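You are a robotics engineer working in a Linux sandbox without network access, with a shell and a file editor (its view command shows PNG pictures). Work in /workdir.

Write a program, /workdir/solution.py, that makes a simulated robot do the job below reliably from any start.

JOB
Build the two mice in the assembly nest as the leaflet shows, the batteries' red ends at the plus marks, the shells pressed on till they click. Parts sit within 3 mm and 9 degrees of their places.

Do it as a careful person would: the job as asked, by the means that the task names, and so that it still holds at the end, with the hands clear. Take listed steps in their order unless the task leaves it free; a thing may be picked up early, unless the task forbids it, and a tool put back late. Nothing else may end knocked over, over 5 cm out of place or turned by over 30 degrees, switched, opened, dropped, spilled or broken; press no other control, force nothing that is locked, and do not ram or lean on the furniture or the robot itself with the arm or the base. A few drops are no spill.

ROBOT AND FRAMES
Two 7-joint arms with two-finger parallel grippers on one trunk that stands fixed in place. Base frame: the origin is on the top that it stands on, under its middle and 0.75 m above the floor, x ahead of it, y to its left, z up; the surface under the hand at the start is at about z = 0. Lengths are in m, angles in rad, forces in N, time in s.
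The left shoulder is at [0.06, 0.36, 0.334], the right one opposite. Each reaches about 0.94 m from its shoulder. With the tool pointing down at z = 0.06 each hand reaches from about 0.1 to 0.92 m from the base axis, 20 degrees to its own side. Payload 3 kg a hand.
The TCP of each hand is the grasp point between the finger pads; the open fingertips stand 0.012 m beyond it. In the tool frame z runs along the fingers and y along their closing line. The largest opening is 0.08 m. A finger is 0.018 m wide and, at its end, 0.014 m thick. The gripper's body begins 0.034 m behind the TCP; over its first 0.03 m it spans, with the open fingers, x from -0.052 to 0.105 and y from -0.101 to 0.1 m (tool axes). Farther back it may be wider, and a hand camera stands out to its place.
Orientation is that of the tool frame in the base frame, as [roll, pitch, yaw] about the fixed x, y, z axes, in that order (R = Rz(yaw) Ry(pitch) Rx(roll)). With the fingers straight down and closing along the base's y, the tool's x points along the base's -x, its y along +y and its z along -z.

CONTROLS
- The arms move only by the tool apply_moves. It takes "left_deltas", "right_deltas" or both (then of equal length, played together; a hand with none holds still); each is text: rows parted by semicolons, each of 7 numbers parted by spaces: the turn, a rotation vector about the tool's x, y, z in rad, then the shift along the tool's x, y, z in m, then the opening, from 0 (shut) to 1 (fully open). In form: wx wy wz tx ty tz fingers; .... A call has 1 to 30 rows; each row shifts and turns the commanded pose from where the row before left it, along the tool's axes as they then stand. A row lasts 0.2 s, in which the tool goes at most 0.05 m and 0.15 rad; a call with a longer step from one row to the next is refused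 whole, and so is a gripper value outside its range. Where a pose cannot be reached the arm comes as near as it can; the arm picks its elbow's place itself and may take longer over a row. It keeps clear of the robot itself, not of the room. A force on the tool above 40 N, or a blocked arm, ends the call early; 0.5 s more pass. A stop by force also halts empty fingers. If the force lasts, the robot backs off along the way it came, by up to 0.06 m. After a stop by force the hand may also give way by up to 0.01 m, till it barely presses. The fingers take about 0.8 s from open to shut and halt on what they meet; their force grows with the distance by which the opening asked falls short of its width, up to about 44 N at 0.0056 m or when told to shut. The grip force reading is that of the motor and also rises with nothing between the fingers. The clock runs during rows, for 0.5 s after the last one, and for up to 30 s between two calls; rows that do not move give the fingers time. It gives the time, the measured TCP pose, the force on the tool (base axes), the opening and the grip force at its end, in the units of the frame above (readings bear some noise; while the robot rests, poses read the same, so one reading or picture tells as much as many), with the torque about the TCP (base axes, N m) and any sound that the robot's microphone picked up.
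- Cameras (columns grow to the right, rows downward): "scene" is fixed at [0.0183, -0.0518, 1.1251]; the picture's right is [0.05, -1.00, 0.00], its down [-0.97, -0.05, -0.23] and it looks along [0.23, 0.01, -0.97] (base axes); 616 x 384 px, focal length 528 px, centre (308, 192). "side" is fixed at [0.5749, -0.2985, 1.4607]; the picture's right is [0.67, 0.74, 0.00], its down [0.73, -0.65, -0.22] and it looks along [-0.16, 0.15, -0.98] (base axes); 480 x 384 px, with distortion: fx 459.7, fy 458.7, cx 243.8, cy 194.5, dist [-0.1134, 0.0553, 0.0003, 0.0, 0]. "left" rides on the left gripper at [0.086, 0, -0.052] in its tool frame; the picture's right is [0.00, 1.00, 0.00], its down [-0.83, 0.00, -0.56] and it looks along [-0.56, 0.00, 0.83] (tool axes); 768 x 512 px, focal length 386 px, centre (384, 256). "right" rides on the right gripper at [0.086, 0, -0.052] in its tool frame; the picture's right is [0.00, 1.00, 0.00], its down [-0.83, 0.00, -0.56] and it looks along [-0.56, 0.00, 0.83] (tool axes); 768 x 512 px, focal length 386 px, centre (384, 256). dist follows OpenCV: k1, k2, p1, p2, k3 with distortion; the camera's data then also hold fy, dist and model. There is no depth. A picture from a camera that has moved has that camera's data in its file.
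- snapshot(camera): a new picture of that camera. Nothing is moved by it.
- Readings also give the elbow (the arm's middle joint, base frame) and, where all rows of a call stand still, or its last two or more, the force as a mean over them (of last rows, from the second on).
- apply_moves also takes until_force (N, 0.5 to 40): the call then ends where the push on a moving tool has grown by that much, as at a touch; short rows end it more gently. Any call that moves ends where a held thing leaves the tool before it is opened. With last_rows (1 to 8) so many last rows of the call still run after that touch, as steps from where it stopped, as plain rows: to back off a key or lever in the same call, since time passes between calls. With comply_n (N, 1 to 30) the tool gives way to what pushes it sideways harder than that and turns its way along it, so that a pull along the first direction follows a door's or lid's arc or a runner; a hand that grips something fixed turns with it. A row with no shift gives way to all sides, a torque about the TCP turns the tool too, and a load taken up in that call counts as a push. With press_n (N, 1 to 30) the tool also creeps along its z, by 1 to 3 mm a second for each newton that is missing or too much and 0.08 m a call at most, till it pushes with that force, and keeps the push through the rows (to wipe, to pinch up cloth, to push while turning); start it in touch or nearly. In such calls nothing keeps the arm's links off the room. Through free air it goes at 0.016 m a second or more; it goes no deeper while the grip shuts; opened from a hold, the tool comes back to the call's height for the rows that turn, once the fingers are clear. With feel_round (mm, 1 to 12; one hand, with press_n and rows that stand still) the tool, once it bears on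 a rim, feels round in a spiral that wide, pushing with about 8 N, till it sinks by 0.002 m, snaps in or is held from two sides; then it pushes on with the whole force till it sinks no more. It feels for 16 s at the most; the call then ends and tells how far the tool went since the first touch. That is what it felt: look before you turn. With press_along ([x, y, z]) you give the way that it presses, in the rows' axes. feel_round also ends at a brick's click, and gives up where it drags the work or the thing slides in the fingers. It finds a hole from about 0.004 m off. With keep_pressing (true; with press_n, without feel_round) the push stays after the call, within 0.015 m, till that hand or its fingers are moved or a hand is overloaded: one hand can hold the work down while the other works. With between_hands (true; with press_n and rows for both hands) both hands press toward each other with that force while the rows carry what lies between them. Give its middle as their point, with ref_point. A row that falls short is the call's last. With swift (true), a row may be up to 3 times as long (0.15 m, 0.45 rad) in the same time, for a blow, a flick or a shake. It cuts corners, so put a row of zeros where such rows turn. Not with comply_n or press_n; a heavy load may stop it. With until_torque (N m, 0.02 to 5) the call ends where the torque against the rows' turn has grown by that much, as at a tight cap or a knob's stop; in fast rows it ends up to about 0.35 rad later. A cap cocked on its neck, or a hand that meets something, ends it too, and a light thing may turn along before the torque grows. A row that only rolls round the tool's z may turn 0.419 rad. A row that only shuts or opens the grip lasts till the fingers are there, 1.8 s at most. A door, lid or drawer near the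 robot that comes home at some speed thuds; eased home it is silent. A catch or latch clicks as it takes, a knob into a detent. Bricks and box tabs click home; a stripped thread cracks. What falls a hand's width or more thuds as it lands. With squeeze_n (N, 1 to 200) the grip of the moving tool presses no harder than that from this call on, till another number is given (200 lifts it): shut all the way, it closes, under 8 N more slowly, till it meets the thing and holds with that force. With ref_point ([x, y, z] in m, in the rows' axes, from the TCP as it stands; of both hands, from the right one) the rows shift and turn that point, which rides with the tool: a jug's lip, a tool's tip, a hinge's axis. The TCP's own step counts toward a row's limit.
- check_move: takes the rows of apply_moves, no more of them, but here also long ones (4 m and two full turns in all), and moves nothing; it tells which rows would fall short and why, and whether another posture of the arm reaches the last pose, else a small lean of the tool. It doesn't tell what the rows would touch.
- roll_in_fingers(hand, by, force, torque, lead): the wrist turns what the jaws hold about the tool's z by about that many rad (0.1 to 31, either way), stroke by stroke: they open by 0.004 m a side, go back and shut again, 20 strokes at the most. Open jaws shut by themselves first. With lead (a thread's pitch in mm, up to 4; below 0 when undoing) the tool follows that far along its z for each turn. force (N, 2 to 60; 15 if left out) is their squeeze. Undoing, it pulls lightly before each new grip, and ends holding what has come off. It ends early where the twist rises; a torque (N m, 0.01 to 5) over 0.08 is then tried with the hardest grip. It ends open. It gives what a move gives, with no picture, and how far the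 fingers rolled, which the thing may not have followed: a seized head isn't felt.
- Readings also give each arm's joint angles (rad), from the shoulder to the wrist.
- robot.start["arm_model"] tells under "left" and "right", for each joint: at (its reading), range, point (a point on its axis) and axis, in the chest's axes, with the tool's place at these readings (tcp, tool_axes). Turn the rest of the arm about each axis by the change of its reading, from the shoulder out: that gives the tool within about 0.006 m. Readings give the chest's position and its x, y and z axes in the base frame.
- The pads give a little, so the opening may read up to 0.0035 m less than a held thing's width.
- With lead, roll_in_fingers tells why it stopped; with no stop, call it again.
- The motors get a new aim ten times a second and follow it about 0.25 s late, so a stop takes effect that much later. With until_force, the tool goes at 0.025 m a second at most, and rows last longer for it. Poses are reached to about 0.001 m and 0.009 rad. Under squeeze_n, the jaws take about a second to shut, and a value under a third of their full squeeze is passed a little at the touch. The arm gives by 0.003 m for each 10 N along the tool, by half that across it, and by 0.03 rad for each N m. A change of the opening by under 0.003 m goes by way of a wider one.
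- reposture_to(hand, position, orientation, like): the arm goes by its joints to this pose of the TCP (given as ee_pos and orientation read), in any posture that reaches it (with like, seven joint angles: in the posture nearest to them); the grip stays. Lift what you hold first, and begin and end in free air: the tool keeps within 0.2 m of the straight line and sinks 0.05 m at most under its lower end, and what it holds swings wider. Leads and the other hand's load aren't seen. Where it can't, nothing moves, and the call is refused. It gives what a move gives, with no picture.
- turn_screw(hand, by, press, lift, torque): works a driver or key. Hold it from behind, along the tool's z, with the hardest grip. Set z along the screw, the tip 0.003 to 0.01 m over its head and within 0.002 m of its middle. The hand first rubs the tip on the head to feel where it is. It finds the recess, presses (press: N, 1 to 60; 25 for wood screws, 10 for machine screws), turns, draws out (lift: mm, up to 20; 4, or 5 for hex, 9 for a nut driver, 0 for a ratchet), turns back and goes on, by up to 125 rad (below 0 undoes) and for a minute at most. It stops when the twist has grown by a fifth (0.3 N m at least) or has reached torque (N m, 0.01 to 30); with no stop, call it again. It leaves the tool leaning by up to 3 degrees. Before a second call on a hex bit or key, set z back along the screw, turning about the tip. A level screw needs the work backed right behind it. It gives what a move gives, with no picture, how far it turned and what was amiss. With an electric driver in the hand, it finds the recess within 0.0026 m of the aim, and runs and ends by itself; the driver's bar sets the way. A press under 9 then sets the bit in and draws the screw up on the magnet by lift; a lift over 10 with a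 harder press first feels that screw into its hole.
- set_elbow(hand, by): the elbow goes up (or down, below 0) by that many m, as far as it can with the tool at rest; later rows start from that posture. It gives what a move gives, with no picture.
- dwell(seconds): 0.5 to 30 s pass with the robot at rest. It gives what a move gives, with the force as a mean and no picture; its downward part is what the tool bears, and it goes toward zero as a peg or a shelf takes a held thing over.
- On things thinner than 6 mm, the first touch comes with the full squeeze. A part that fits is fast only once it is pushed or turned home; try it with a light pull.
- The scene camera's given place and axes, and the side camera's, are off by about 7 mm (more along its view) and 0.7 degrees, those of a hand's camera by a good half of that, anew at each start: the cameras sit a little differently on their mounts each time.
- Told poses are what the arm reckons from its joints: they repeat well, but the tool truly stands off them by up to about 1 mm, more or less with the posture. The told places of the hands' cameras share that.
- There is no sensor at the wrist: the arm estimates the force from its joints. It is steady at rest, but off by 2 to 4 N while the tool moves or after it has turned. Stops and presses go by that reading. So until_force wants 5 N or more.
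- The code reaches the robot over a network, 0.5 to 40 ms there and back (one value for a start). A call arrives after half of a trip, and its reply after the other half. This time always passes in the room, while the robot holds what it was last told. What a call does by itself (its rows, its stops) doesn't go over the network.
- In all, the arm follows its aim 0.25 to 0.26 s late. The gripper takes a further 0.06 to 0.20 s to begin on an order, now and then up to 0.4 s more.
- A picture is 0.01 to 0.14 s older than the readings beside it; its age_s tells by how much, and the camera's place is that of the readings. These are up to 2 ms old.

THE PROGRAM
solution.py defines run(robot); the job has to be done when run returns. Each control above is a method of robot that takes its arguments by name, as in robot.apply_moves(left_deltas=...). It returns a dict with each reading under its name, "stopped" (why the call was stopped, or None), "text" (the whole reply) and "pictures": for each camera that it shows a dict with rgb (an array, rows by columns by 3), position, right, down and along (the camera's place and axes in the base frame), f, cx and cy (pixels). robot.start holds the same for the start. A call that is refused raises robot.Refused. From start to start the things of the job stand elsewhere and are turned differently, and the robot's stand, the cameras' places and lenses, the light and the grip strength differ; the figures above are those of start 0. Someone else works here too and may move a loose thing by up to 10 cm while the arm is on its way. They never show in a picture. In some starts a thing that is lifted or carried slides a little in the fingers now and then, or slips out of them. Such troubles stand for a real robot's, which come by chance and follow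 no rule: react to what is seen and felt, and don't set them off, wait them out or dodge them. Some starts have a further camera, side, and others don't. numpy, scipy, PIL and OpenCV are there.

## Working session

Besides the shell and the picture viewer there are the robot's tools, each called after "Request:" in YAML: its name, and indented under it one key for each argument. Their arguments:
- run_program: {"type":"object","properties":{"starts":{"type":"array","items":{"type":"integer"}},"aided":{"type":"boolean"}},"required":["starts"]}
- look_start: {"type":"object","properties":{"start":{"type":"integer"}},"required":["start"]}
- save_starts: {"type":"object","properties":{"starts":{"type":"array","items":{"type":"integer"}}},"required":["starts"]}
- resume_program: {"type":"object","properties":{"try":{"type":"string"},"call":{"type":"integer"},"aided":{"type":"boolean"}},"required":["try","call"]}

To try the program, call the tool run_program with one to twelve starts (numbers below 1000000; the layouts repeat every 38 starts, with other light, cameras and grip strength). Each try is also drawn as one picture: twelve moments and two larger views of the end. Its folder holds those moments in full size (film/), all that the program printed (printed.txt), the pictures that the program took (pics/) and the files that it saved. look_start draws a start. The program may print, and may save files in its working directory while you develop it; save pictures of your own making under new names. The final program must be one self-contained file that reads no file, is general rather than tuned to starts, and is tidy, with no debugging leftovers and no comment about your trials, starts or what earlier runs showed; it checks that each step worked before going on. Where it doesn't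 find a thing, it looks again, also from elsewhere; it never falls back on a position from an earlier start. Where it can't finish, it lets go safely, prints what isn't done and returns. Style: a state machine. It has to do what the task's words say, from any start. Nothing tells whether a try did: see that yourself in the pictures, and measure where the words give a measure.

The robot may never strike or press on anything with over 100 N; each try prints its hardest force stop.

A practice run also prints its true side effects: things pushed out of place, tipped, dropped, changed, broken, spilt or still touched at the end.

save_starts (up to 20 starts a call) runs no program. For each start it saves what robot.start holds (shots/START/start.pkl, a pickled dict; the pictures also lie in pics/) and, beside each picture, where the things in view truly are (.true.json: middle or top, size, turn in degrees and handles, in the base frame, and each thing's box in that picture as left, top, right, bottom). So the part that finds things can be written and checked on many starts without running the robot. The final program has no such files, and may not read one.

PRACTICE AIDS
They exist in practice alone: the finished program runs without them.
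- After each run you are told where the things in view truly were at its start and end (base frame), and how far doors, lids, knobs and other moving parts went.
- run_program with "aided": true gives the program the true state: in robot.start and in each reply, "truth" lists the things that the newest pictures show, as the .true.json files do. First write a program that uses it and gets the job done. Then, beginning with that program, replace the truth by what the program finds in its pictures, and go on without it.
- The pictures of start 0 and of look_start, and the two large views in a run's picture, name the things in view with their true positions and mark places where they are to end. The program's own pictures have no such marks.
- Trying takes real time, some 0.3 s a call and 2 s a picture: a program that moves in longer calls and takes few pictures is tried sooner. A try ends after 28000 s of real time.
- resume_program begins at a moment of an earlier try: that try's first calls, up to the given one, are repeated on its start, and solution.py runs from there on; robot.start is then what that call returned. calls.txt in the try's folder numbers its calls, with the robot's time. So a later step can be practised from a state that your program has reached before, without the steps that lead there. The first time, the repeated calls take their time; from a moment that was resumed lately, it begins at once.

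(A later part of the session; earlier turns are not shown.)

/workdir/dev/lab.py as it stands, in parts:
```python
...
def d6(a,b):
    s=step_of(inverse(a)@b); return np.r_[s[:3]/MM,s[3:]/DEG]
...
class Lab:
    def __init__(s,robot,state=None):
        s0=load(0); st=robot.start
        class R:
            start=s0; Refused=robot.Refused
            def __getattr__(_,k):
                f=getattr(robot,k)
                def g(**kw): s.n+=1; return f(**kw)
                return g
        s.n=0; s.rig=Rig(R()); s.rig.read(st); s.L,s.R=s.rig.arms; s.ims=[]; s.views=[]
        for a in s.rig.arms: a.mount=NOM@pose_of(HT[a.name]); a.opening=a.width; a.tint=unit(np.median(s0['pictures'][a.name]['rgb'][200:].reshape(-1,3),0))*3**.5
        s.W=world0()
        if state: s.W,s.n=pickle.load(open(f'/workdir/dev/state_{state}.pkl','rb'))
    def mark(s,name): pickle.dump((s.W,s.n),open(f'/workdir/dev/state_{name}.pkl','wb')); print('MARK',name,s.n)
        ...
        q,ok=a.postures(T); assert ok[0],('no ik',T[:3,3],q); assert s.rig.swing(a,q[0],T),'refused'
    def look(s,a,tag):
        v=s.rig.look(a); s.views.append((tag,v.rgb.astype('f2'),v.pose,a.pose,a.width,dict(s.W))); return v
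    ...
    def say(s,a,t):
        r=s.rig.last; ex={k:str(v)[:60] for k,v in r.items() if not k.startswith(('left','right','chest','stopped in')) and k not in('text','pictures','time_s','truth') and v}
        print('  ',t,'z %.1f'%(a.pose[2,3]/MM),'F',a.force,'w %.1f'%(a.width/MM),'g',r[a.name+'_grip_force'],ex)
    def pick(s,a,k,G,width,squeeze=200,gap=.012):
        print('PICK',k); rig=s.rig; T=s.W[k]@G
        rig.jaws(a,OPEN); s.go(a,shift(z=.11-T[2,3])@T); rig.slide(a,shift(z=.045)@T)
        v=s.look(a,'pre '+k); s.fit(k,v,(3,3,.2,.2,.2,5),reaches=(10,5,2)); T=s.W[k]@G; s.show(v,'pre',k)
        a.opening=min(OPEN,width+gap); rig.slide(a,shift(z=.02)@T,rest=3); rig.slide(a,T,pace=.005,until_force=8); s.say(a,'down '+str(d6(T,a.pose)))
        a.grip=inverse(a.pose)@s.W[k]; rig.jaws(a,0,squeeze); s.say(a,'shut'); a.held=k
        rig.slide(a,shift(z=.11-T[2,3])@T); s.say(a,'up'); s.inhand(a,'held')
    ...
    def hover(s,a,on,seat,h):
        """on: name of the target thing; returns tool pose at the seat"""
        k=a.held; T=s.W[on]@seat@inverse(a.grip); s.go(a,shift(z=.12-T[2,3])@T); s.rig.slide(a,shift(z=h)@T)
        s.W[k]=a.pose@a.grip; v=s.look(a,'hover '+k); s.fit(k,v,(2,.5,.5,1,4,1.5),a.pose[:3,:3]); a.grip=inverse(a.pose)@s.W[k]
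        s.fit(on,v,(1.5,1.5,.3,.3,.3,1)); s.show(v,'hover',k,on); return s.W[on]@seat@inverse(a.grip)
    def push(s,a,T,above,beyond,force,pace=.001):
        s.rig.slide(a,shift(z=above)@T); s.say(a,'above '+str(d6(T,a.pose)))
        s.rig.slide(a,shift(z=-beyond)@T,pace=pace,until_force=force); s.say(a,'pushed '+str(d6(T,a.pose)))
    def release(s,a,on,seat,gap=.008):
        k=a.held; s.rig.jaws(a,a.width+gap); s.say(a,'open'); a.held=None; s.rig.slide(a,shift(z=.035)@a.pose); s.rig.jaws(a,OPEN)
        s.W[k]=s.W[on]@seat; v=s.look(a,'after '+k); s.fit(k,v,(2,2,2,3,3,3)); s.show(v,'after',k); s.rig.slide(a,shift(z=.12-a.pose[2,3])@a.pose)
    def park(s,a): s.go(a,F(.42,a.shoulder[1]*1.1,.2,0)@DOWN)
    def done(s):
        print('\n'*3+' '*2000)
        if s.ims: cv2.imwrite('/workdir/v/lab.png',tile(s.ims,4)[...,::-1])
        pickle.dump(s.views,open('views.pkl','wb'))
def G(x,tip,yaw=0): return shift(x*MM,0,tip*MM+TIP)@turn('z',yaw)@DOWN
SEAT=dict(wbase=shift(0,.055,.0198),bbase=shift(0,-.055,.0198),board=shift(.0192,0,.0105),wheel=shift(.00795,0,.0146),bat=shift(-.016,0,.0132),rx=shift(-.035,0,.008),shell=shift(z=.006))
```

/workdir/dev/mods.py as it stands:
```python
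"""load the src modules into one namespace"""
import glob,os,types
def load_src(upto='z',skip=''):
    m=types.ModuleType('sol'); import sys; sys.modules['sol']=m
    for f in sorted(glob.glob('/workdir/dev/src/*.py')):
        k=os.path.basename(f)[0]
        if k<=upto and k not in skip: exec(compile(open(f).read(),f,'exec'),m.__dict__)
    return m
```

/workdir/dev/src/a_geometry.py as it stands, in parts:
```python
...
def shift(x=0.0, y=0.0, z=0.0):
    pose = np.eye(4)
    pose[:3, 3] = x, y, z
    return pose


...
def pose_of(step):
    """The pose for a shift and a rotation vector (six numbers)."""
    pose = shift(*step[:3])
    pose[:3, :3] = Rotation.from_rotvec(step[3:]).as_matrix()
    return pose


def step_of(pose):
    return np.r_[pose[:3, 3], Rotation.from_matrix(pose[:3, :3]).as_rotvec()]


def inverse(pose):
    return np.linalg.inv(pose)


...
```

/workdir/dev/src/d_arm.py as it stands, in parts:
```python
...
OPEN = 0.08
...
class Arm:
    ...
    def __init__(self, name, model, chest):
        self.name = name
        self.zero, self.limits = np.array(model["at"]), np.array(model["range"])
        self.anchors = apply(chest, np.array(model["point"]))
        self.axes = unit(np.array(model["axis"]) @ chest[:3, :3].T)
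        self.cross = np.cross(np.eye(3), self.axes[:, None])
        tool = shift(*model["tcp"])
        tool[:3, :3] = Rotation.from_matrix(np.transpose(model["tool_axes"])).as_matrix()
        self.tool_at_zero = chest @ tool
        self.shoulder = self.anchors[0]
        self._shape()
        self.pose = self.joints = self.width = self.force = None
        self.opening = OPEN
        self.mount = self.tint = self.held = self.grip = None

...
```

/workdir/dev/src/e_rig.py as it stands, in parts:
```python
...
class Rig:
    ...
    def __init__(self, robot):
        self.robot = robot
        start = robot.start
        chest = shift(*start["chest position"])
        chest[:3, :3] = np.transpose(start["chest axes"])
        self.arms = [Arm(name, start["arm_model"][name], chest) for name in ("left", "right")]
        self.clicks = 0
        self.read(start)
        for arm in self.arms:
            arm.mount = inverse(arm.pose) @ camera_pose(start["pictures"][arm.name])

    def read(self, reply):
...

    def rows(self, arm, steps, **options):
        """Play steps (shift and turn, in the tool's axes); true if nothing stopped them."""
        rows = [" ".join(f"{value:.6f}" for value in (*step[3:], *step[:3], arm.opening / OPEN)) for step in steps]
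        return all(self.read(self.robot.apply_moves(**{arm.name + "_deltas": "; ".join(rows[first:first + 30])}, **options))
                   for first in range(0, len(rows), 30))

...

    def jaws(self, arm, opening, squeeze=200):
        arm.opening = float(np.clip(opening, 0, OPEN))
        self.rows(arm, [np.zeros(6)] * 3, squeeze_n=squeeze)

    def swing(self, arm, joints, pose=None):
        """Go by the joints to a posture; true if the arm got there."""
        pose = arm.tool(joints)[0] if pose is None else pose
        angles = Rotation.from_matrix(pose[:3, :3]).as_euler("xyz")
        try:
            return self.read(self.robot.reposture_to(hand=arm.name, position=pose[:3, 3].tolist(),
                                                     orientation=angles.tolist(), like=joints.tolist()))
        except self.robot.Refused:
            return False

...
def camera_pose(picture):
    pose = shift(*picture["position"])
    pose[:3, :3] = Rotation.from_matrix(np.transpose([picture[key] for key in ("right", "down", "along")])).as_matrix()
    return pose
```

Request:
run_program:
  starts: [0]

```text
start 0: the program ran to its end; ended at 148 s after 97 calls; force stops 0; side effects: none; picture: runs/008_start0/film.png
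truly, at the start (base frame, m): white mouse base middle [0.372, 0.159, 0.008], turned -90.0 degrees; circuit board middle [0.494, 0.323, 0.009], turned 12.0 degrees; scroll wheel middle [0.185, 0.135, 0.026], turned -83.0 degrees; red-tipped battery middle [0.59, 0.208, 0.005], turned 135.0 degrees; small receiver middle [0.257, 0.092, 0.009], turned 69.0 degrees; blue mouse base middle [0.151, -0.046, 0.008], turned 172.0 degrees; circuit board middle [0.352, -0.063, 0.017], turned 95.0 degrees; scroll wheel middle [0.202, -0.278, 0.026], turned -93.0 degrees; red-tipped battery middle [0.457, -0.506, 0.005], turned -18.0 degrees; small receiver middle [0.235, -0.154, 0.009], turned -171.0 degrees; white button shell middle [0.334, 0.269, 0.015], turned 136.0 degrees; white battery cover middle [0.372, 0.398, 0.015], turned -150.0 degrees; blue button shell middle [0.365, -0.253, 0.015], turned -14.0 degrees; blue battery cover middle [0.214, -0.473, 0.015], turned 1.0 degrees; leaflet middle [0.613, -0.057, 0.133], turned -92.0 degrees; guide bridge middle [0.465, 0.54, 0.006], turned -87.0 degrees
truly, at the end (base frame, m): white mouse base middle [0.363, -0.005, 0.028], turned -90.0 degrees; circuit board middle [0.382, -0.005, 0.039], turned -90.0 degrees; scroll wheel middle [0.39, -0.005, 0.045], turned -89.0 degrees; red-tipped battery middle [0.59, 0.208, 0.005], turned 135.0 degrees; small receiver middle [0.257, 0.092, 0.009], turned 69.0 degrees; blue mouse base middle [0.151, -0.046, 0.008], turned 172.0 degrees; circuit board middle [0.421, -0.37, 0.009], turned -90.0 degrees; scroll wheel middle [0.202, -0.278, 0.026], turned -93.0 degrees; red-tipped battery middle [0.347, -0.005, 0.033], turned -90.0 degrees; small receiver middle [0.235, -0.154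, 0.009], turned -171.0 degrees; white button shell middle [0.334, 0.269, 0.015], turned 136.0 degrees; white battery cover middle [0.372, 0.398, 0.015], turned -150.0 degrees; blue battery cover middle [0.214, -0.473, 0.015], turned 1.0 degrees; ring weight middle [0.375, 0.53, 0.009], turned 90.0 degrees; parts holder middle [0.185, 0.135, 0.014], turned -83.0 degrees; guide bridge middle [0.465, 0.54, 0.006], turned -87.0 degrees
0.48 150
  fit bat2 [ 0.01 -0.46  0.27  0.15  0.01  0.37] 0.52 193
  fit wbase [-0.83  0.59  0.15  0.04  0.02 -0.06] 0.57 763
   above [-0.56 -0.01 -9.5   0.05 -0.04  0.26] z 51.6 F [-0.9  0.9  0.7] w 9.2 g 23.9 {}
   pushed [ 0.23 -0.29 -5.29  0.05 -0.04  0.26] z 47.4 F [ 0.6 -0.8  0.9] w 9.2 g 24.6 {'stopped': 'stopped in row 9 (right hand): the force on the tool changed'}
   open z 47.4 F [ 0.6 -0.7  0.3] w 13.2 g 0.1 {}
  fit bat2 [ 0.16  0.9  -0.49  0.13 -0.03 -0.22] 0.57 175
MARK d 97
```

```bash
cd /workdir; grep -v '^ *$' runs/008*/printed.txt | sed -n '10,$p' | cut -c1-200
```

```text
  fit board2 [ 0.83 -0.    0.    0.07 -0.28 -0.18] 0.77 688
PICK wbase
  fit wbase [-0.    0.12 -0.02 -0.   -0.04 -0.11] 0.76 962
   down [ 0.09  0.06  0.17  0.09  0.04 -0.01] z 12.8 F [ 0.4  3.3 -0.3] w 69.0 g 0.0 {}
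   shut z 12.7 F [ 0.7  3.7 -0.4] w 56.0 g 44.0 {}
   up z 110.2 F [ 1.9  1.  -0.9] w 56.0 g 43.8 {}
  fit wbase [-0.24 -0.05 -0.01  0.08  0.08  0.05] 0.43 1100
  fit wbase [-1.84 -0.03 -0.31 -1.02  1.72 -0.03] 0.24 1091
  fit nest [ 0.48 -0.65 -0.17  0.16 -0.05  0.09] 0.70 799
   above [-0.94 -0.23 -8.96  0.12 -0.03  0.39] z 41.8 F [-0.3  0.4 -0.5] w 55.8 g 44.2 {}
   pushed [ 0.13  0.22 -0.58 -0.17  0.32  0.04] z 33.4 F [ 1.6  1.9 -0.5] w 56.0 g 44.0 {'stopped': 'stopped in row 12 (left hand): the force on the tool changed'}
   open z 33.5 F [ 1.   0.8 -0.3] w 64.0 g 0.1 {}
  fit wbase [-1.44  0.27  0.18 -0.14 -0.03  0.04] 0.64 866
MARK a 39
PICK board1
  fit board1 [ 0.27  0.06 -0.01 -0.02  0.03  0.02] 0.80 663
   down [ 0.27 -0.07  0.28 -0.   -0.15 -0.06] z 21.3 F [-0.9 -0.2 -0.7] w 26.4 g 0.1 {}
   shut z 21.4 F [ 0.   0.3 -0.4] w 14.0 g 26.3 {}
   up z 109.7 F [-1.5  0.6  0. ] w 14.0 g 26.1 {}
  fit board1 [ 0.18 -0.04 -0.08  0.4  -0.46  0.06] 0.72 608
  fit board1 [-0.16 -0.01  0.13  0.09 -0.15 -0.11] 0.69 606
  fit wbase [-0.05  0.06 -0.02  0.01  0.01  0.04] 0.61 740
   above [-0.72  0.28 -7.25  0.04  0.01 -0.04] z 58.9 F [ 3.   0.1 -2. ] w 14.0 g 26.5 {}
   pushed [ 0.93 -0.25 -0.33  0.04  0.01 -0.04] z 52.0 F [-1.4  0.8 -0.7] w 14.0 g 26.3 {'stopped': 'stopped in row 12 (left hand): the force on the tool changed'}
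   open z 52.0 F [-0.8  0.6 -1. ] w 22.0 g 0.0 {}
  fit board1 [-0.65 -0.23 -0.07  0.1   0.26  0.03] 0.71 666
MARK b 59
PICK wheel1
  fit wheel1 [ 0.1   0.1   0.01  0.    0.   -0.13] 0.88 80
   down [-0.27  0.47  0.01  0.09 -0.11 -0.03] z 41.2 F [-1.1 -0.1 -1. ] w 18.4 g 0.1 {}
   shut z 41.2 F [-0.7  0.1 -1.1] w 5.6 g 26.8 {}
   up z 110.1 F [ 0.  -0.1 -0.7] w 5.6 g 26.8 {}
  fit wheel1 [-0.04  0.22  0.01  0.04  0.02 -0.4 ] 0.27 30
  fit wheel1 [ 0.47  0.08  0.03  0.07 -0.   -0.13] 0.31 37
  fit board1 [-0.11  0.22 -0.02 -0.01 -0.02 -0.06] 0.68 730
   above [ 0.19  1.08 -7.9   0.01  0.07 -0.02] z 68.2 F [-1.2 -0.8 -0.3] w 5.6 g 27.0 {}
   pushed [-0.81  0.38 -0.2  -0.17 -0.1  -0.02] z 60.5 F [ 1.4 -0.3  0.9] w 5.6 g 26.9 {'stopped': 'stopped in row 12 (right hand): the force on the tool change'}
   open z 60.3 F [ 1.3  0.  -0.8] w 13.6 g 0.0 {}
  fit wheel1 [-0.05  0.39  0.23 -0.27  0.05 -1.28] 0.50 49
MARK c 78
PICK bat2
  fit bat2 [-0.16  0.95 -0.04 -0.02 -0.   -0.1 ] 0.69 159
   down [ 0.32 -0.16  0.36  0.2   0.09  0.01] z 14.4 F [-0.6  0.6 -0.7] w 22.6 g 0.0 {}
   shut z 14.4 F [-0.6  0.6 -0.7] w 9.2 g 24.1 {}
   up z 109.8 F [-0.7  0.6 -0.2] w 9.2 g 24.1 {}
  fit bat2 [ 0.25 -0.18  0.14  0.05  0.01 -0.52] 0.48 150
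  fit bat2 [ 0.01 -0.46  0.27  0.15  0.01  0.37] 0.52 193
  fit wbase [-0.83  0.59  0.15  0.04  0.02 -0.06] 0.57 763
   above [-0.56 -0.01 -9.5   0.05 -0.04  0.26] z 51.6 F [-0.9  0.9  0.7] w 9.2 g 23.9 {}
   pushed [ 0.23 -0.29 -5.29  0.05 -0.04  0.26] z 47.4 F [ 0.6 -0.8  0.9] w 9.2 g 24.6 {'stopped': 'stopped in row 9 (right hand): the force on the tool changed'}
   open z 47.4 F [ 0.6 -0.7  0.3] w 13.2 g 0.1 {}
  fit bat2 [ 0.16  0.9  -0.49  0.13 -0.03 -0.22] 0.57 175
MARK d 97
```

View /workdir/v/lab.png

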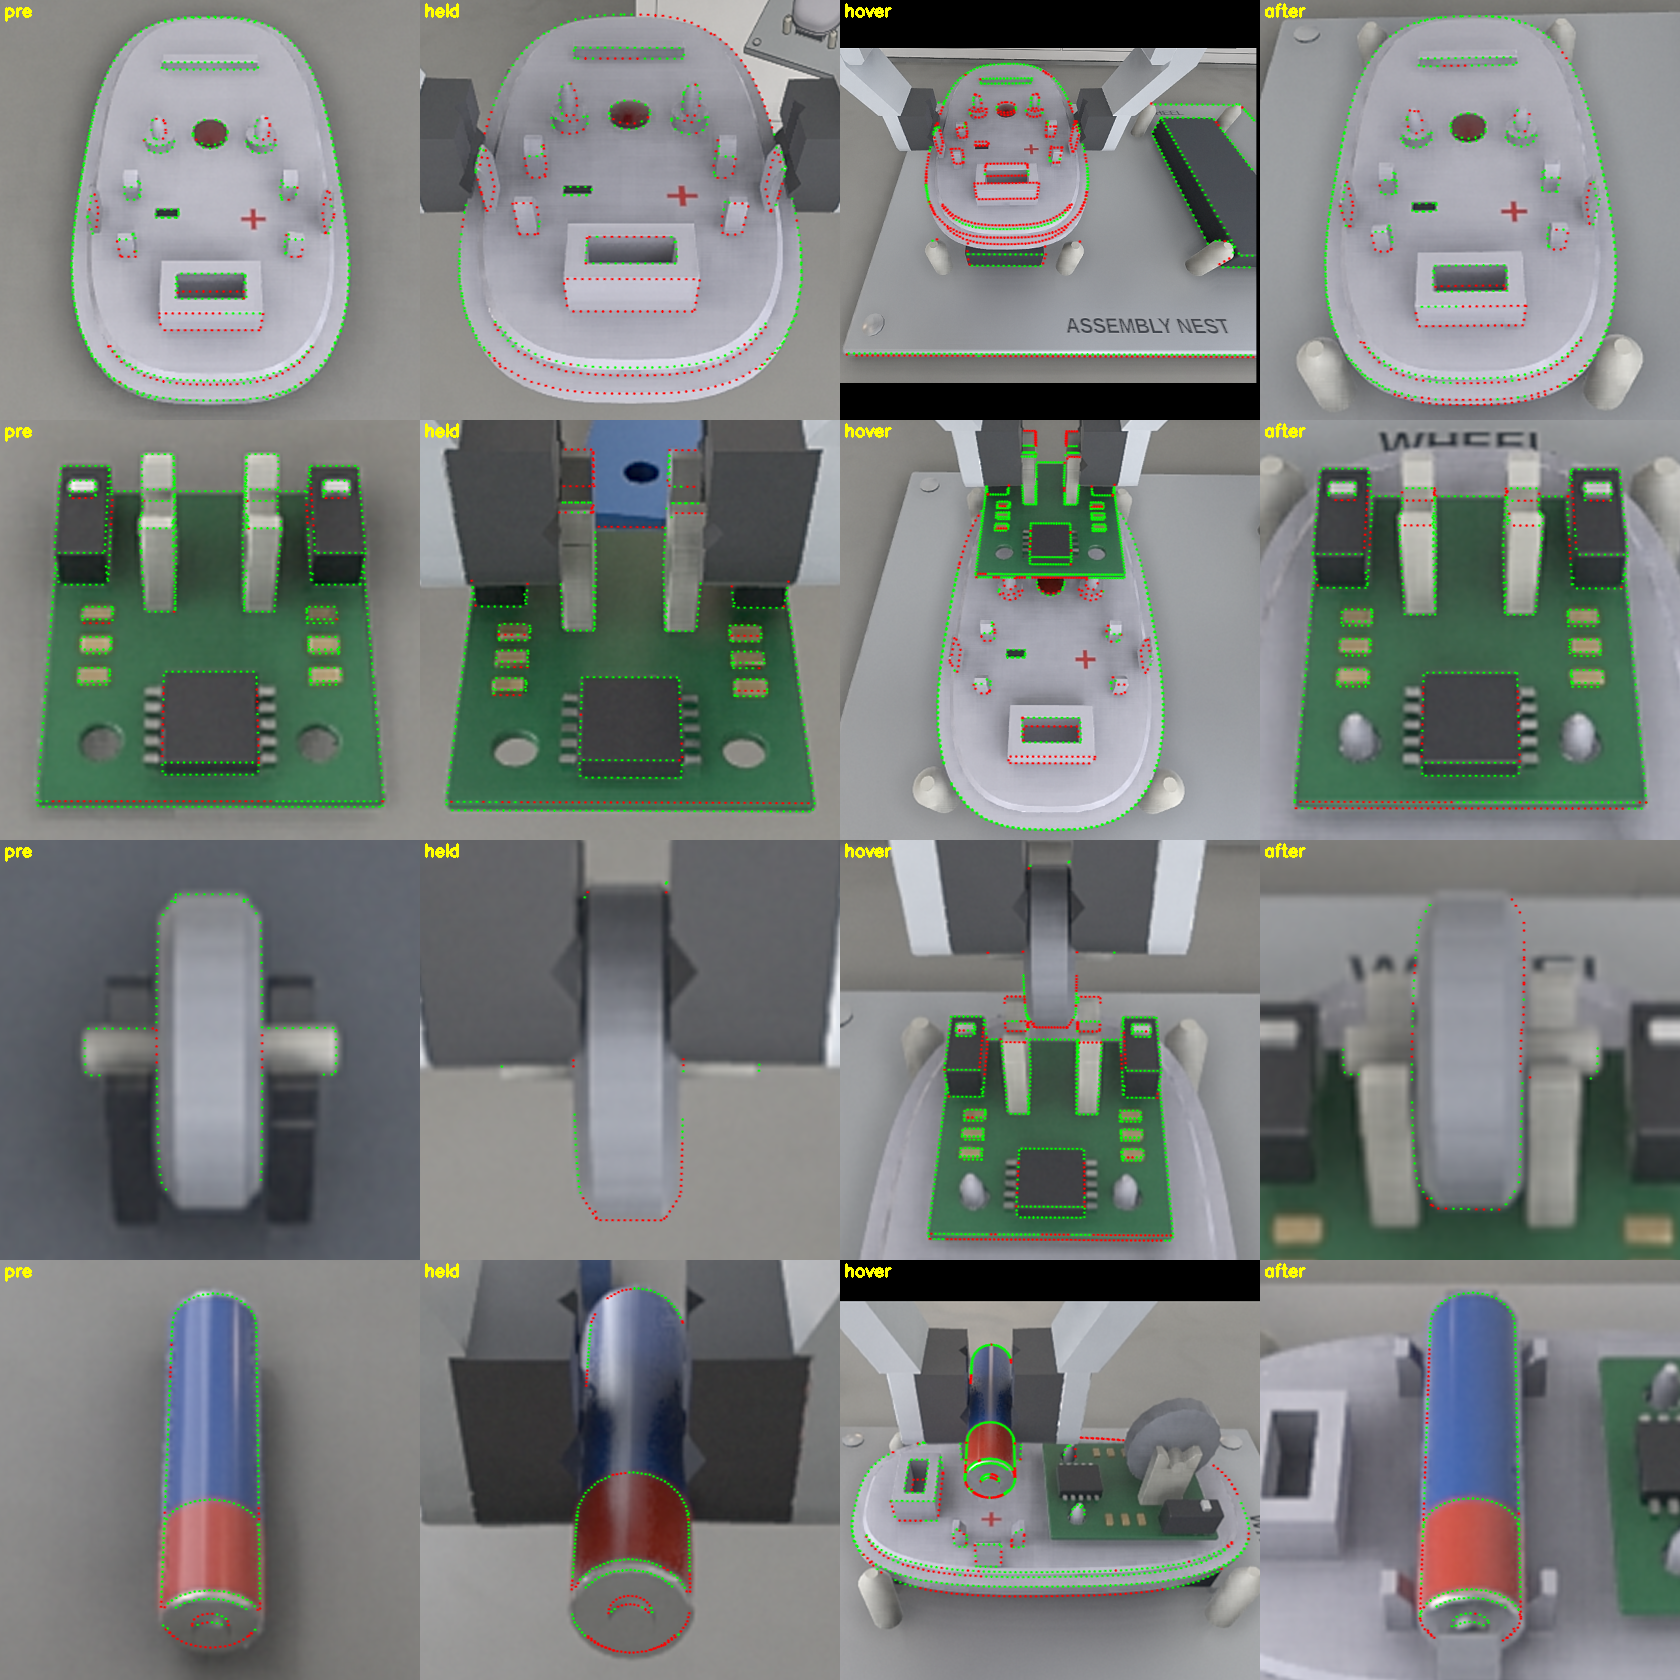

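```bash
cd /workdir/dev
python - <<'E'
s=open('src/e_rig.py').read()
s=s.replace("""            arm.mount = inverse(arm.pose) @ camera_pose(start["pictures"][arm.name])
""","""            arm.aim = arm.pose
            arm.mount = inverse(arm.pose) @ camera_pose(start["pictures"][arm.name])
""")
old=s[s.index("    def rows(self"):s.index("    def jaws(")]
new='''    def play(self, arm, way, **options):
        """Aim at these poses, one a row; true if nothing stopped the arm."""
        for first in range(0, len(way), 30):
            poses = [arm.aim] + way[first:first + 30]
            steps = [step_of(inverse(a) @ b) for a, b in zip(poses, poses[1:])]
            rows = [" ".join(f"{value:.7f}" for value in (*step[3:], *step[:3], arm.opening / OPEN)) for step in steps]
            if not self.read(self.robot.apply_moves(**{arm.name + "_deltas": "; ".join(rows)}, **options)):
                on_line = "on the row's line" in self.last["stopped"]
                arm.aim = nearest_on(poses, arm.pose) if on_line else arm.pose
                return False
            arm.aim = arm.pose if "press_n" in options else poses[-1]
        return True

    def slide(self, arm, *poses, pace=0.02, rest=2, **options):
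        """Go straight through these poses, at a pace in m a row."""
        way = []
        for here, pose in zip((arm.aim, *poses), poses):
            whole = step_of(inverse(here) @ pose)
            count = int(max(np.linalg.norm(whole[:3]) / pace, np.linalg.norm(whole[3:]) / 0.12)) + 1
            way += [here @ pose_of(whole * (k + 1) / count) for k in range(count)]
        return self.play(arm, way + way[-1:] * rest, **options)

'''
s=s.replace(old,new).replace("self.rows(arm, [np.zeros(6)] * 3, squeeze_n=squeeze)","self.play(arm, [arm.aim] * 3, squeeze_n=squeeze)")
old=s[s.index("        try:\n            return self.read(self.robot.reposture_to"):s.index("    def look(")]
new='''        try:
            arrived = self.read(self.robot.reposture_to(hand=arm.name, position=pose[:3, 3].tolist(),
                                                        orientation=angles.tolist(), like=joints.tolist()))
        except self.robot.Refused:
            return False
        arm.aim = pose if arrived else arm.pose
        return arrived

'''
s=s.replace(old,new)
s+='''

def nearest_on(way, pose):
    """The pose along a way that lies nearest to a given one."""
    along = [a @ pose_of(share * step_of(inverse(a) @ b)) for a, b in zip(way, way[1:]) for share in np.linspace(0, 1, 21)]
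    return min(along, key=lambda other: np.linalg.norm(other[:3, 3] - pose[:3, 3]))
'''
open('src/e_rig.py','w').write(s)
s=open('src/d_arm.py').read().replace("self.pose = self.joints =","self.pose = self.aim = self.joints =");open('src/d_arm.py','w').write(s)
s=open('lab.py').read()
s=s.replace("a.opening=a.width;","a.opening=a.width; a.aim=a.pose;").replace("shift(z=.035)@a.pose","shift(z=.035)@a.aim").replace("shift(z=.12-a.pose[2,3])@a.pose","shift(z=.12-a.pose[2,3])@a.aim")
s=s.replace("'z %.1f'%(a.pose[2,3]/MM),","'z %.1f'%(a.pose[2,3]/MM),'lag',d6(a.aim,a.pose)[:3],")
open('lab.py','w').write(s)
E
cat > ../solution.py <<'E'
import sys; sys.path.insert(0,'/workdir/dev')
from lab import *
def run(robot):
    x=Lab(robot,'d'); L,R=x.L,x.R; rig=x.rig
    try:
        x.pick(R,'rx2',G(0,9.5,180),.0156,25)
        T=x.hover(R,'wbase',SEAT['rx'],.016); x.push(R,T,.009,.004,6); print(rig.last['text']); x.release(R,'wbase',SEAT['rx']); x.park(R); x.mark('e')
        x.pick(L,'wshell',G(11.5,1.5),.0574)
        T=x.hover(L,'wbase',SEAT['shell'],.035); x.push(L,T,.01,.004,6);x.push(L,T,.0,.01,20); print(rig.last['text']); x.release(L,'wbase',SEAT['shell']); x.mark('f')
        x.pick(L,'wcover',G(-9.5,1.5),.0574)
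        T=x.hover(L,'wbase',SEAT['shell'],.035); x.push(L,T,.01,.004,6);x.push(L,T,.0,.01,20); x.release(L,'wbase',SEAT['shell']); x.mark('g')
    finally: x.done()
E
```

```text
(no output)
```

Request:
resume_program:
  try: "008_start0"
  call: 97

```text
start 0: the program crashed; ended at 150 s after 1 calls; force stops 0; side effects: none; picture: runs/009_start0/film.png
truly, at the start (base frame, m): white mouse base middle [0.372, 0.159, 0.008], turned -90.0 degrees; circuit board middle [0.494, 0.323, 0.009], turned 12.0 degrees; scroll wheel middle [0.185, 0.135, 0.026], turned -83.0 degrees; red-tipped battery middle [0.59, 0.208, 0.005], turned 135.0 degrees; small receiver middle [0.257, 0.092, 0.009], turned 69.0 degrees; blue mouse base middle [0.151, -0.046, 0.008], turned 172.0 degrees; circuit board middle [0.352, -0.063, 0.017], turned 95.0 degrees; scroll wheel middle [0.202, -0.278, 0.026], turned -93.0 degrees; red-tipped battery middle [0.457, -0.506, 0.005], turned -18.0 degrees; small receiver middle [0.235, -0.154, 0.009], turned -171.0 degrees; white button shell middle [0.334, 0.269, 0.015], turned 136.0 degrees; white battery cover middle [0.372, 0.398, 0.015], turned -150.0 degrees; blue button shell middle [0.365, -0.253, 0.015], turned -14.0 degrees; blue battery cover middle [0.214, -0.473, 0.015], turned 1.0 degrees; leaflet middle [0.613, -0.057, 0.133], turned -92.0 degrees; guide bridge middle [0.465, 0.54, 0.006], turned -87.0 degrees
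truly, at the end (base frame, m): white mouse base middle [0.363, -0.005, 0.028], turned -90.0 degrees; circuit board middle [0.382, -0.005, 0.039], turned -90.0 degrees; scroll wheel middle [0.39, -0.005, 0.045], turned -89.0 degrees; red-tipped battery middle [0.59, 0.208, 0.005], turned 135.0 degrees; small receiver middle [0.257, 0.092, 0.009], turned 69.0 degrees; blue mouse base middle [0.151, -0.046, 0.008], turned 172.0 degrees; circuit board middle [0.421, -0.37, 0.009], turned -90.0 degrees; scroll wheel middle [0.202, -0.278, 0.026], turned -93.0 degrees; red-tipped battery middle [0.347, -0.005, 0.033], turned -90.0 degrees; small receiver middle [0.235, -0.154, 0.009], turned -171.0 degrees; white button shell middle [0.334, 0.269, 0.015], turned 136.0 degrees; white battery cover middle [0.372, 0.398, 0.015], turned -150.0 degrees; blue battery cover middle [0.214, -0.473, 0.015], turned 1.0 degrees; ring weight middle [0.375, 0.53, 0.009], turned 90.0 degrees; parts holder middle [0.185, 0.135, 0.014], turned -83.0 degrees; guide bridge middle [0.465, 0.54, 0.006], turned -87.0 degrees
                                                                                                                                                                                                                                                                                                                                                                                                                                                                                                                                                                                                                                                                                                                                                                                                                                                                                                                                                                                                                                                                                                                                                                                                                                                                                                                                 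                                                                                                                                                                                                                                                                                                                                                                                 
Traceback (most recent call last):
  File "solution.py", line 6, in run
    x.pick(R,'rx2',G(0,9.5,180),.0156,25)
    ~~~~~~^^^^^^^^^^^^^^^^^^^^^^^^^^^^^^^
  File "/workdir/dev/lab.py", line 57, in pick
    rig.jaws(a,OPEN); s.go(a,shift(z=.11-T[2,3])@T); rig.slide(a,shift(z=.045)@T)
                      ~~~~^^^^^^^^^^^^^^^^^^^^^^^^^
  File "/workdir/dev/lab.py", line 45, in go
    q,ok=a.postures(T); assert ok[0],('no ik',T[:3,3],q); assert s.rig.swing(a,q[0],T),'refused'
                               ~~^^^
AssertionError: ('no ik', array([ 0.23, -0.15,  0.11]), array([[ 0.87, -0.28,  0.  ,  3.13, -0.  ,  0.29, -0.86]]))
```

```bash
cd /workdir; grep -v '^ *$' runs/009*/printed.txt | grep -v '^left_\|^right_\|^chest' | cut -c1-200
```

```text
PICK rx2
Traceback (most recent call last):
  File "solution.py", line 6, in run
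    x.pick(R,'rx2',G(0,9.5,180),.0156,25)
    ~~~~~~^^^^^^^^^^^^^^^^^^^^^^^^^^^^^^^
  File "/workdir/dev/lab.py", line 57, in pick
    rig.jaws(a,OPEN); s.go(a,shift(z=.11-T[2,3])@T); rig.slide(a,shift(z=.045)@T)
                      ~~~~^^^^^^^^^^^^^^^^^^^^^^^^^
  File "/workdir/dev/lab.py", line 45, in go
    q,ok=a.postures(T); assert ok[0],('no ik',T[:3,3],q); assert s.rig.swing(a,q[0],T),'refused'
                               ~~^^^
AssertionError: ('no ik', array([ 0.23, -0.15,  0.11]), array([[ 0.87, -0.28,  0.  ,  3.13, -0.  ,  0.29, -0.86]]))
```

View /workdir/v/lab.png

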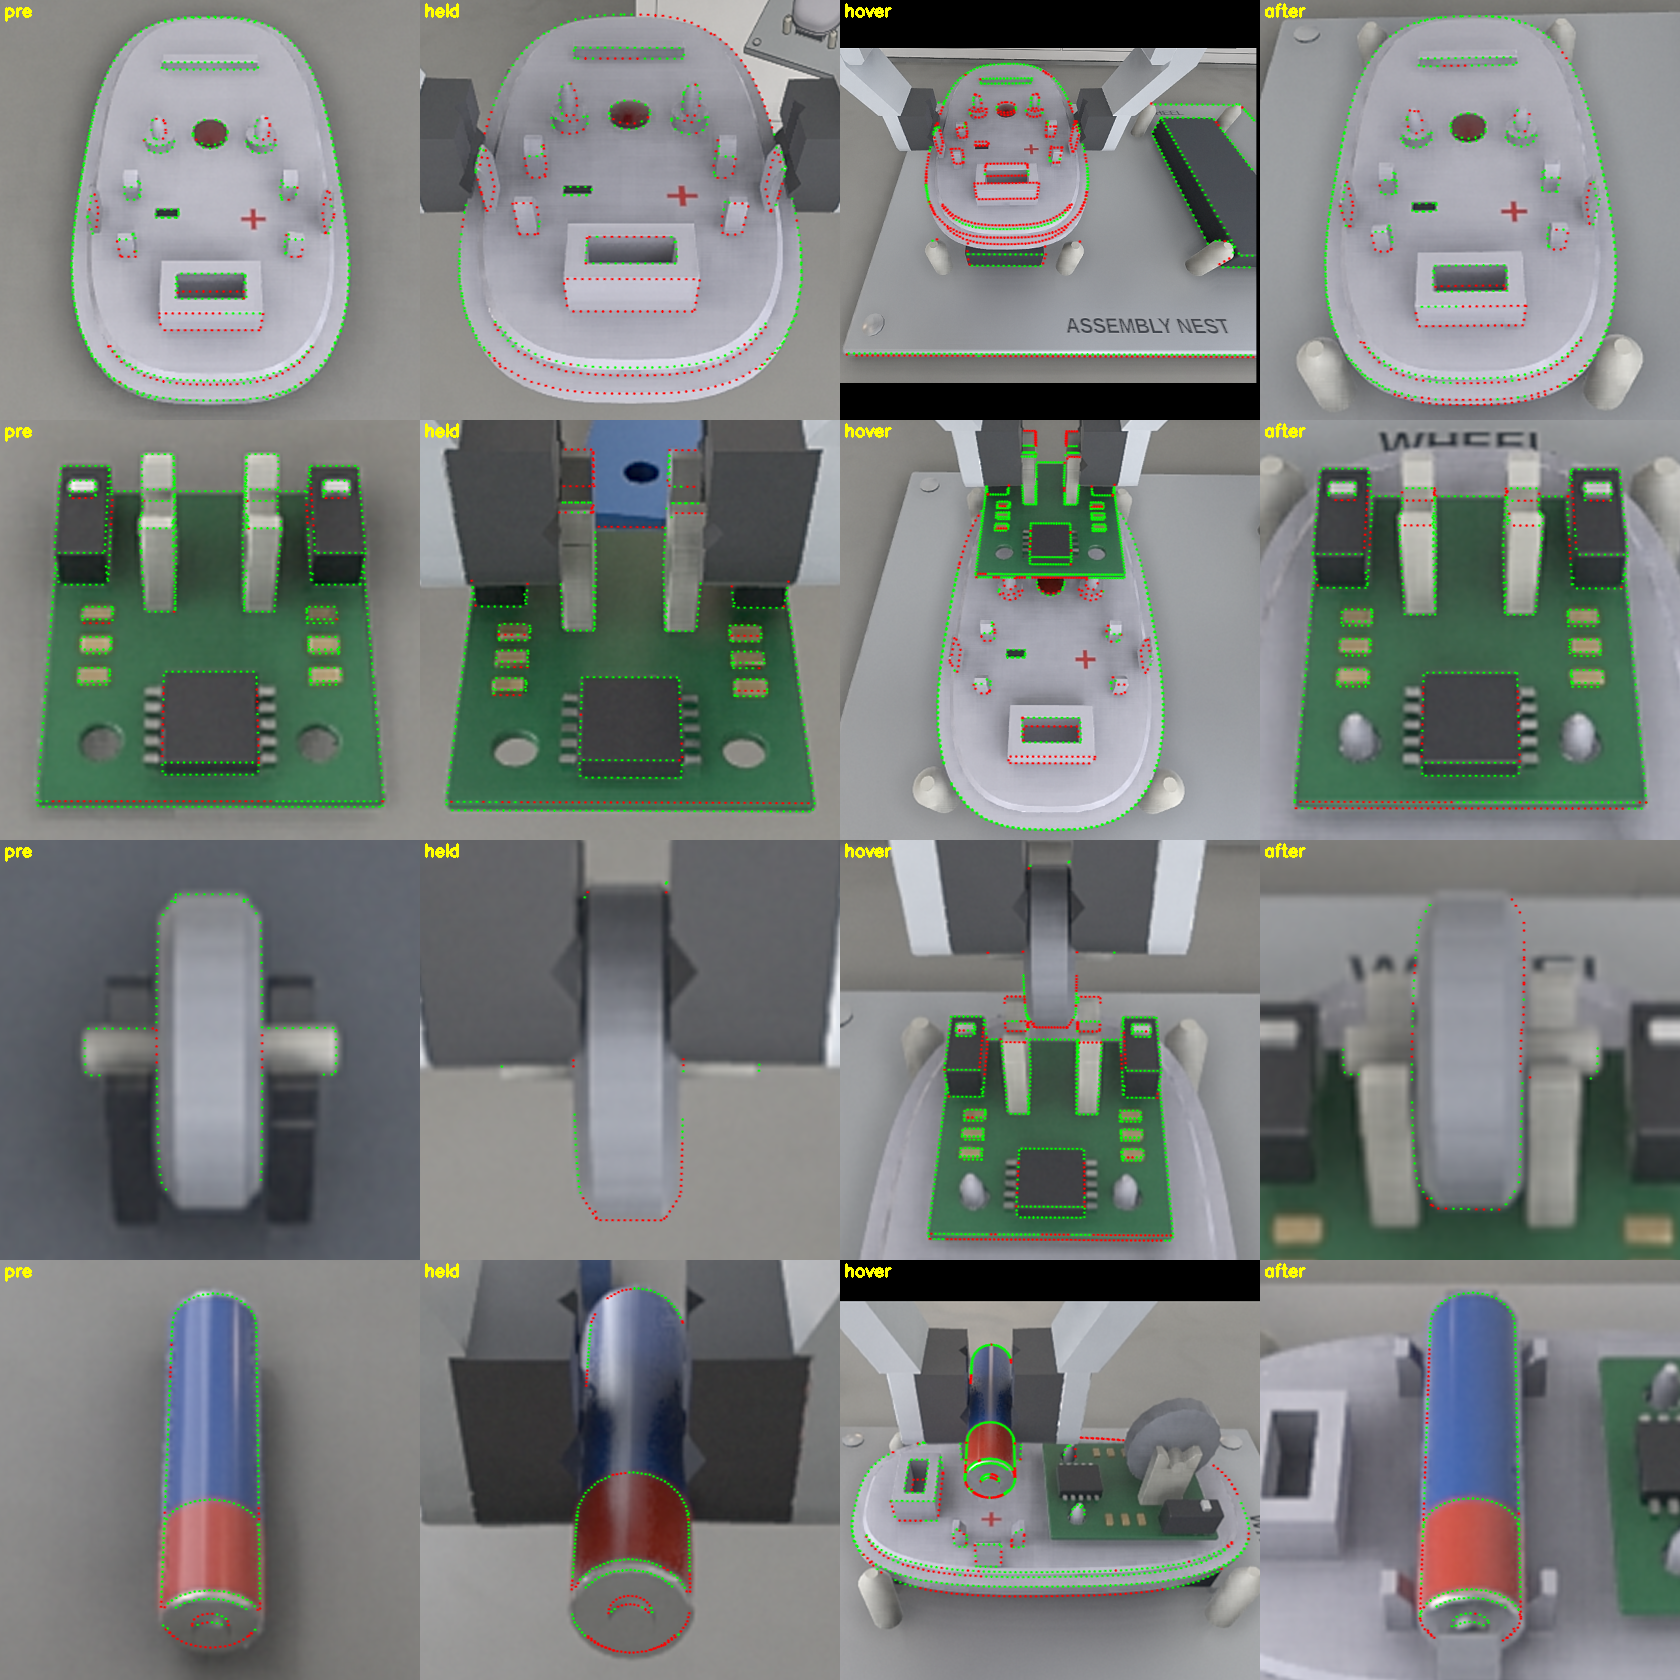

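```bash
cd /workdir; sed -i "s/print('\\\\n'\*3+' '\*2000)/pass/" dev/lab.py; cat > solution.py <<'E'
import sys; sys.path.insert(0,'/workdir/dev')
from lab import *
def run(robot):
    x=Lab(robot,'d'); L,R=x.L,x.R; rig=x.rig
    try:
        x.pick(R,'rx1',G(0,9.5,0),.0156,25)
        T=x.hover(R,'wbase',SEAT['rx'],.016); x.push(R,T,.009,.004,6); x.release(R,'wbase',SEAT['rx']); x.mark('e')
        x.pick(R,'wshell',G(11.5,1.5,180),.0574)
        T=x.hover(R,'wbase',SEAT['shell'],.035); x.push(R,T,.01,.004,6);x.push(R,T,.0,.01,20); print(rig.last['text'][-400:]); x.release(R,'wbase',SEAT['shell']); x.park(R); x.mark('f')
        x.pick(L,'wcover',G(-9.5,1.5),.0574)
        T=x.hover(L,'wbase',SEAT['shell'],.035); x.push(L,T,.01,.004,6);x.push(L,T,.0,.01,20); x.release(L,'wbase',SEAT['shell']); x.mark('g')
    finally: x.done()
E
```

```text
(no output)
```

Request:
resume_program:
  try: "008_start0"
  call: 97

```text
start 0: the program crashed; ended at 176 s after 21 calls; force stops 0; side effects: none; picture: runs/010_start0/film.png
truly, at the start (base frame, m): white mouse base middle [0.372, 0.159, 0.008], turned -90.0 degrees; circuit board middle [0.494, 0.323, 0.009], turned 12.0 degrees; scroll wheel middle [0.185, 0.135, 0.026], turned -83.0 degrees; red-tipped battery middle [0.59, 0.208, 0.005], turned 135.0 degrees; small receiver middle [0.257, 0.092, 0.009], turned 69.0 degrees; blue mouse base middle [0.151, -0.046, 0.008], turned 172.0 degrees; circuit board middle [0.352, -0.063, 0.017], turned 95.0 degrees; scroll wheel middle [0.202, -0.278, 0.026], turned -93.0 degrees; red-tipped battery middle [0.457, -0.506, 0.005], turned -18.0 degrees; small receiver middle [0.235, -0.154, 0.009], turned -171.0 degrees; white button shell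 middle [0.334, 0.269, 0.015], turned 136.0 degrees; white battery cover middle [0.372, 0.398, 0.015], turned -150.0 degrees; blue button shell middle [0.365, -0.253, 0.015], turned -14.0 degrees; blue battery cover middle [0.214, -0.473, 0.015], turned 1.0 degrees; leaflet middle [0.613, -0.057, 0.133], turned -92.0 degrees; guide bridge middle [0.465, 0.54, 0.006], turned -87.0 degrees
truly, at the end (base frame, m): white mouse base middle [0.363, -0.005, 0.028], turned -90.0 degrees; circuit board middle [0.382, -0.005, 0.039], turned -90.0 degrees; scroll wheel middle [0.391, -0.005, 0.045], turned -89.0 degrees; red-tipped battery middle [0.59, 0.208, 0.005], turned 135.0 degrees; blue mouse base middle [0.151, -0.046, 0.008], turned 172.0 degrees; circuit board middle [0.421, -0.37, 0.009], turned -90.0 degrees; scroll wheel middle [0.202, -0.278, 0.026], turned -93.0 degrees; red-tipped battery middle [0.347, -0.005, 0.033], turned -90.0 degrees; white button shell middle [0.334, 0.269, 0.015], turned 136.0 degrees; white battery cover middle [0.372, 0.398, 0.015], turned -150.0 degrees; blue button shell middle [0.365, -0.253, 0.015], turned -14.0 degrees; blue battery cover middle [0.214, -0.473, 0.015], turned 1.0 degrees; parts holder middle [0.185, 0.135, 0.014], turned -83.0 degrees; ring weight middle [0.375, 0.53, 0.009], turned 90.0 degrees; guide bridge middle [0.465, 0.54, 0.006], turned -87.0 degrees; thumb nut middle [0.285, 0.49, 0.008], turned 90.0 degrees
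PICK rx1
  fit rx1 [ 0.06 -0.06  0.01  0.   -0.01 -0.34] 0.80 102
   down [-0.09  0.22  0.11 -0.03 -0.11  0.13] z 21.2 lag [-0.09  0.22  0.11] F [ 0.8  0.  -0.7] w 28.0 g 0.0 {}
   shut z 21.1 lag [-0.09  0.22  0.21] F [ 1.  -0.2 -0.7] w 15.2 g 21.6 {}
   up z 109.5 lag [-0.02 -0.13  0.5 ] F [ 0.  -0.7 -2.4] w 15.2 g 22.3 {}
  fit rx1 [ 0.43  0.25  0.03  0.07 -1.83 -0.24] 0.93 143
  fit rx1 [-2.74 -0.08  0.24 -0.05 10.12 -0.03] 0.62 111
  fit wbase [ 0.11 -0.27 -0.04 -0.03 -0.07 -0.02] 0.42 536
   above [-0.75  0.38 -9.46  0.01  0.14 -0.04] z 58.6 lag [ 0.58  0.37 -0.56] F [-0.1 -0.2 -1.8] w 15.2 g 21.5 {}
   pushed [-0.92  0.57 -6.5   0.01  0.14 -0.04] z 55.7 lag [0.06 0.57 0.01] F [ 1.1 -1.3 -0.2] w 15.2 g 21.4 {'stopped': 'stopped in row 6 (right hand): the force on the tool changed'}
   open z 55.7 lag [ 0.16  0.07 -0.01] F [ 0.9 -0.8 -0.5] w 23.2 g 0.0 {}
  fit rx1 [-1.41 -0.19 -1.81 -0.05 -0.64  0.04] 0.39 106
MARK e 116
PICK wshell
Traceback (most recent call last):
  File "solution.py", line 8, in run
    x.pick(R,'wshell',G(11.5,1.5,180),.0574)
    ~~~~~~^^^^^^^^^^^^^^^^^^^^^^^^^^^^^^^^^^
  File "/workdir/dev/lab.py", line 57, in pick
    rig.jaws(a,OPEN); s.go(a,shift(z=.11-T[2,3])@T); rig.slide(a,shift(z=.045)@T)
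                      ~~~~^^^^^^^^^^^^^^^^^^^^^^^^^
  File "/workdir/dev/lab.py", line 45, in go
    q,ok=a.postures(T); assert ok[0],('no ik',T[:3,3],q); assert s.rig.swing(a,q[0],T),'refused'
                                                                 ~~~~~~~~~~~^^^^^^^^^^
AssertionError: refused
```

```bash
cd /workdir; grep -v '^ *$' runs/010*/printed.txt | grep -v '^left_\|^right_\|^chest' | cut -c1-200 | head -24
```

```text
PICK rx1
  fit rx1 [ 0.06 -0.06  0.01  0.   -0.01 -0.34] 0.80 102
   down [-0.09  0.22  0.11 -0.03 -0.11  0.13] z 21.2 lag [-0.09  0.22  0.11] F [ 0.8  0.  -0.7] w 28.0 g 0.0 {}
   shut z 21.1 lag [-0.09  0.22  0.21] F [ 1.  -0.2 -0.7] w 15.2 g 21.6 {}
   up z 109.5 lag [-0.02 -0.13  0.5 ] F [ 0.  -0.7 -2.4] w 15.2 g 22.3 {}
  fit rx1 [ 0.43  0.25  0.03  0.07 -1.83 -0.24] 0.93 143
  fit rx1 [-2.74 -0.08  0.24 -0.05 10.12 -0.03] 0.62 111
  fit wbase [ 0.11 -0.27 -0.04 -0.03 -0.07 -0.02] 0.42 536
   above [-0.75  0.38 -9.46  0.01  0.14 -0.04] z 58.6 lag [ 0.58  0.37 -0.56] F [-0.1 -0.2 -1.8] w 15.2 g 21.5 {}
   pushed [-0.92  0.57 -6.5   0.01  0.14 -0.04] z 55.7 lag [0.06 0.57 0.01] F [ 1.1 -1.3 -0.2] w 15.2 g 21.4 {'stopped': 'stopped in row 6 (right hand): the force on the tool changed'}
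   open z 55.7 lag [ 0.16  0.07 -0.01] F [ 0.9 -0.8 -0.5] w 23.2 g 0.0 {}
  fit rx1 [-1.41 -0.19 -1.81 -0.05 -0.64  0.04] 0.39 106
MARK e 116
PICK wshell
Traceback (most recent call last):
  File "solution.py", line 8, in run
    x.pick(R,'wshell',G(11.5,1.5,180),.0574)
    ~~~~~~^^^^^^^^^^^^^^^^^^^^^^^^^^^^^^^^^^
  File "/workdir/dev/lab.py", line 57, in pick
    rig.jaws(a,OPEN); s.go(a,shift(z=.11-T[2,3])@T); rig.slide(a,shift(z=.045)@T)
```

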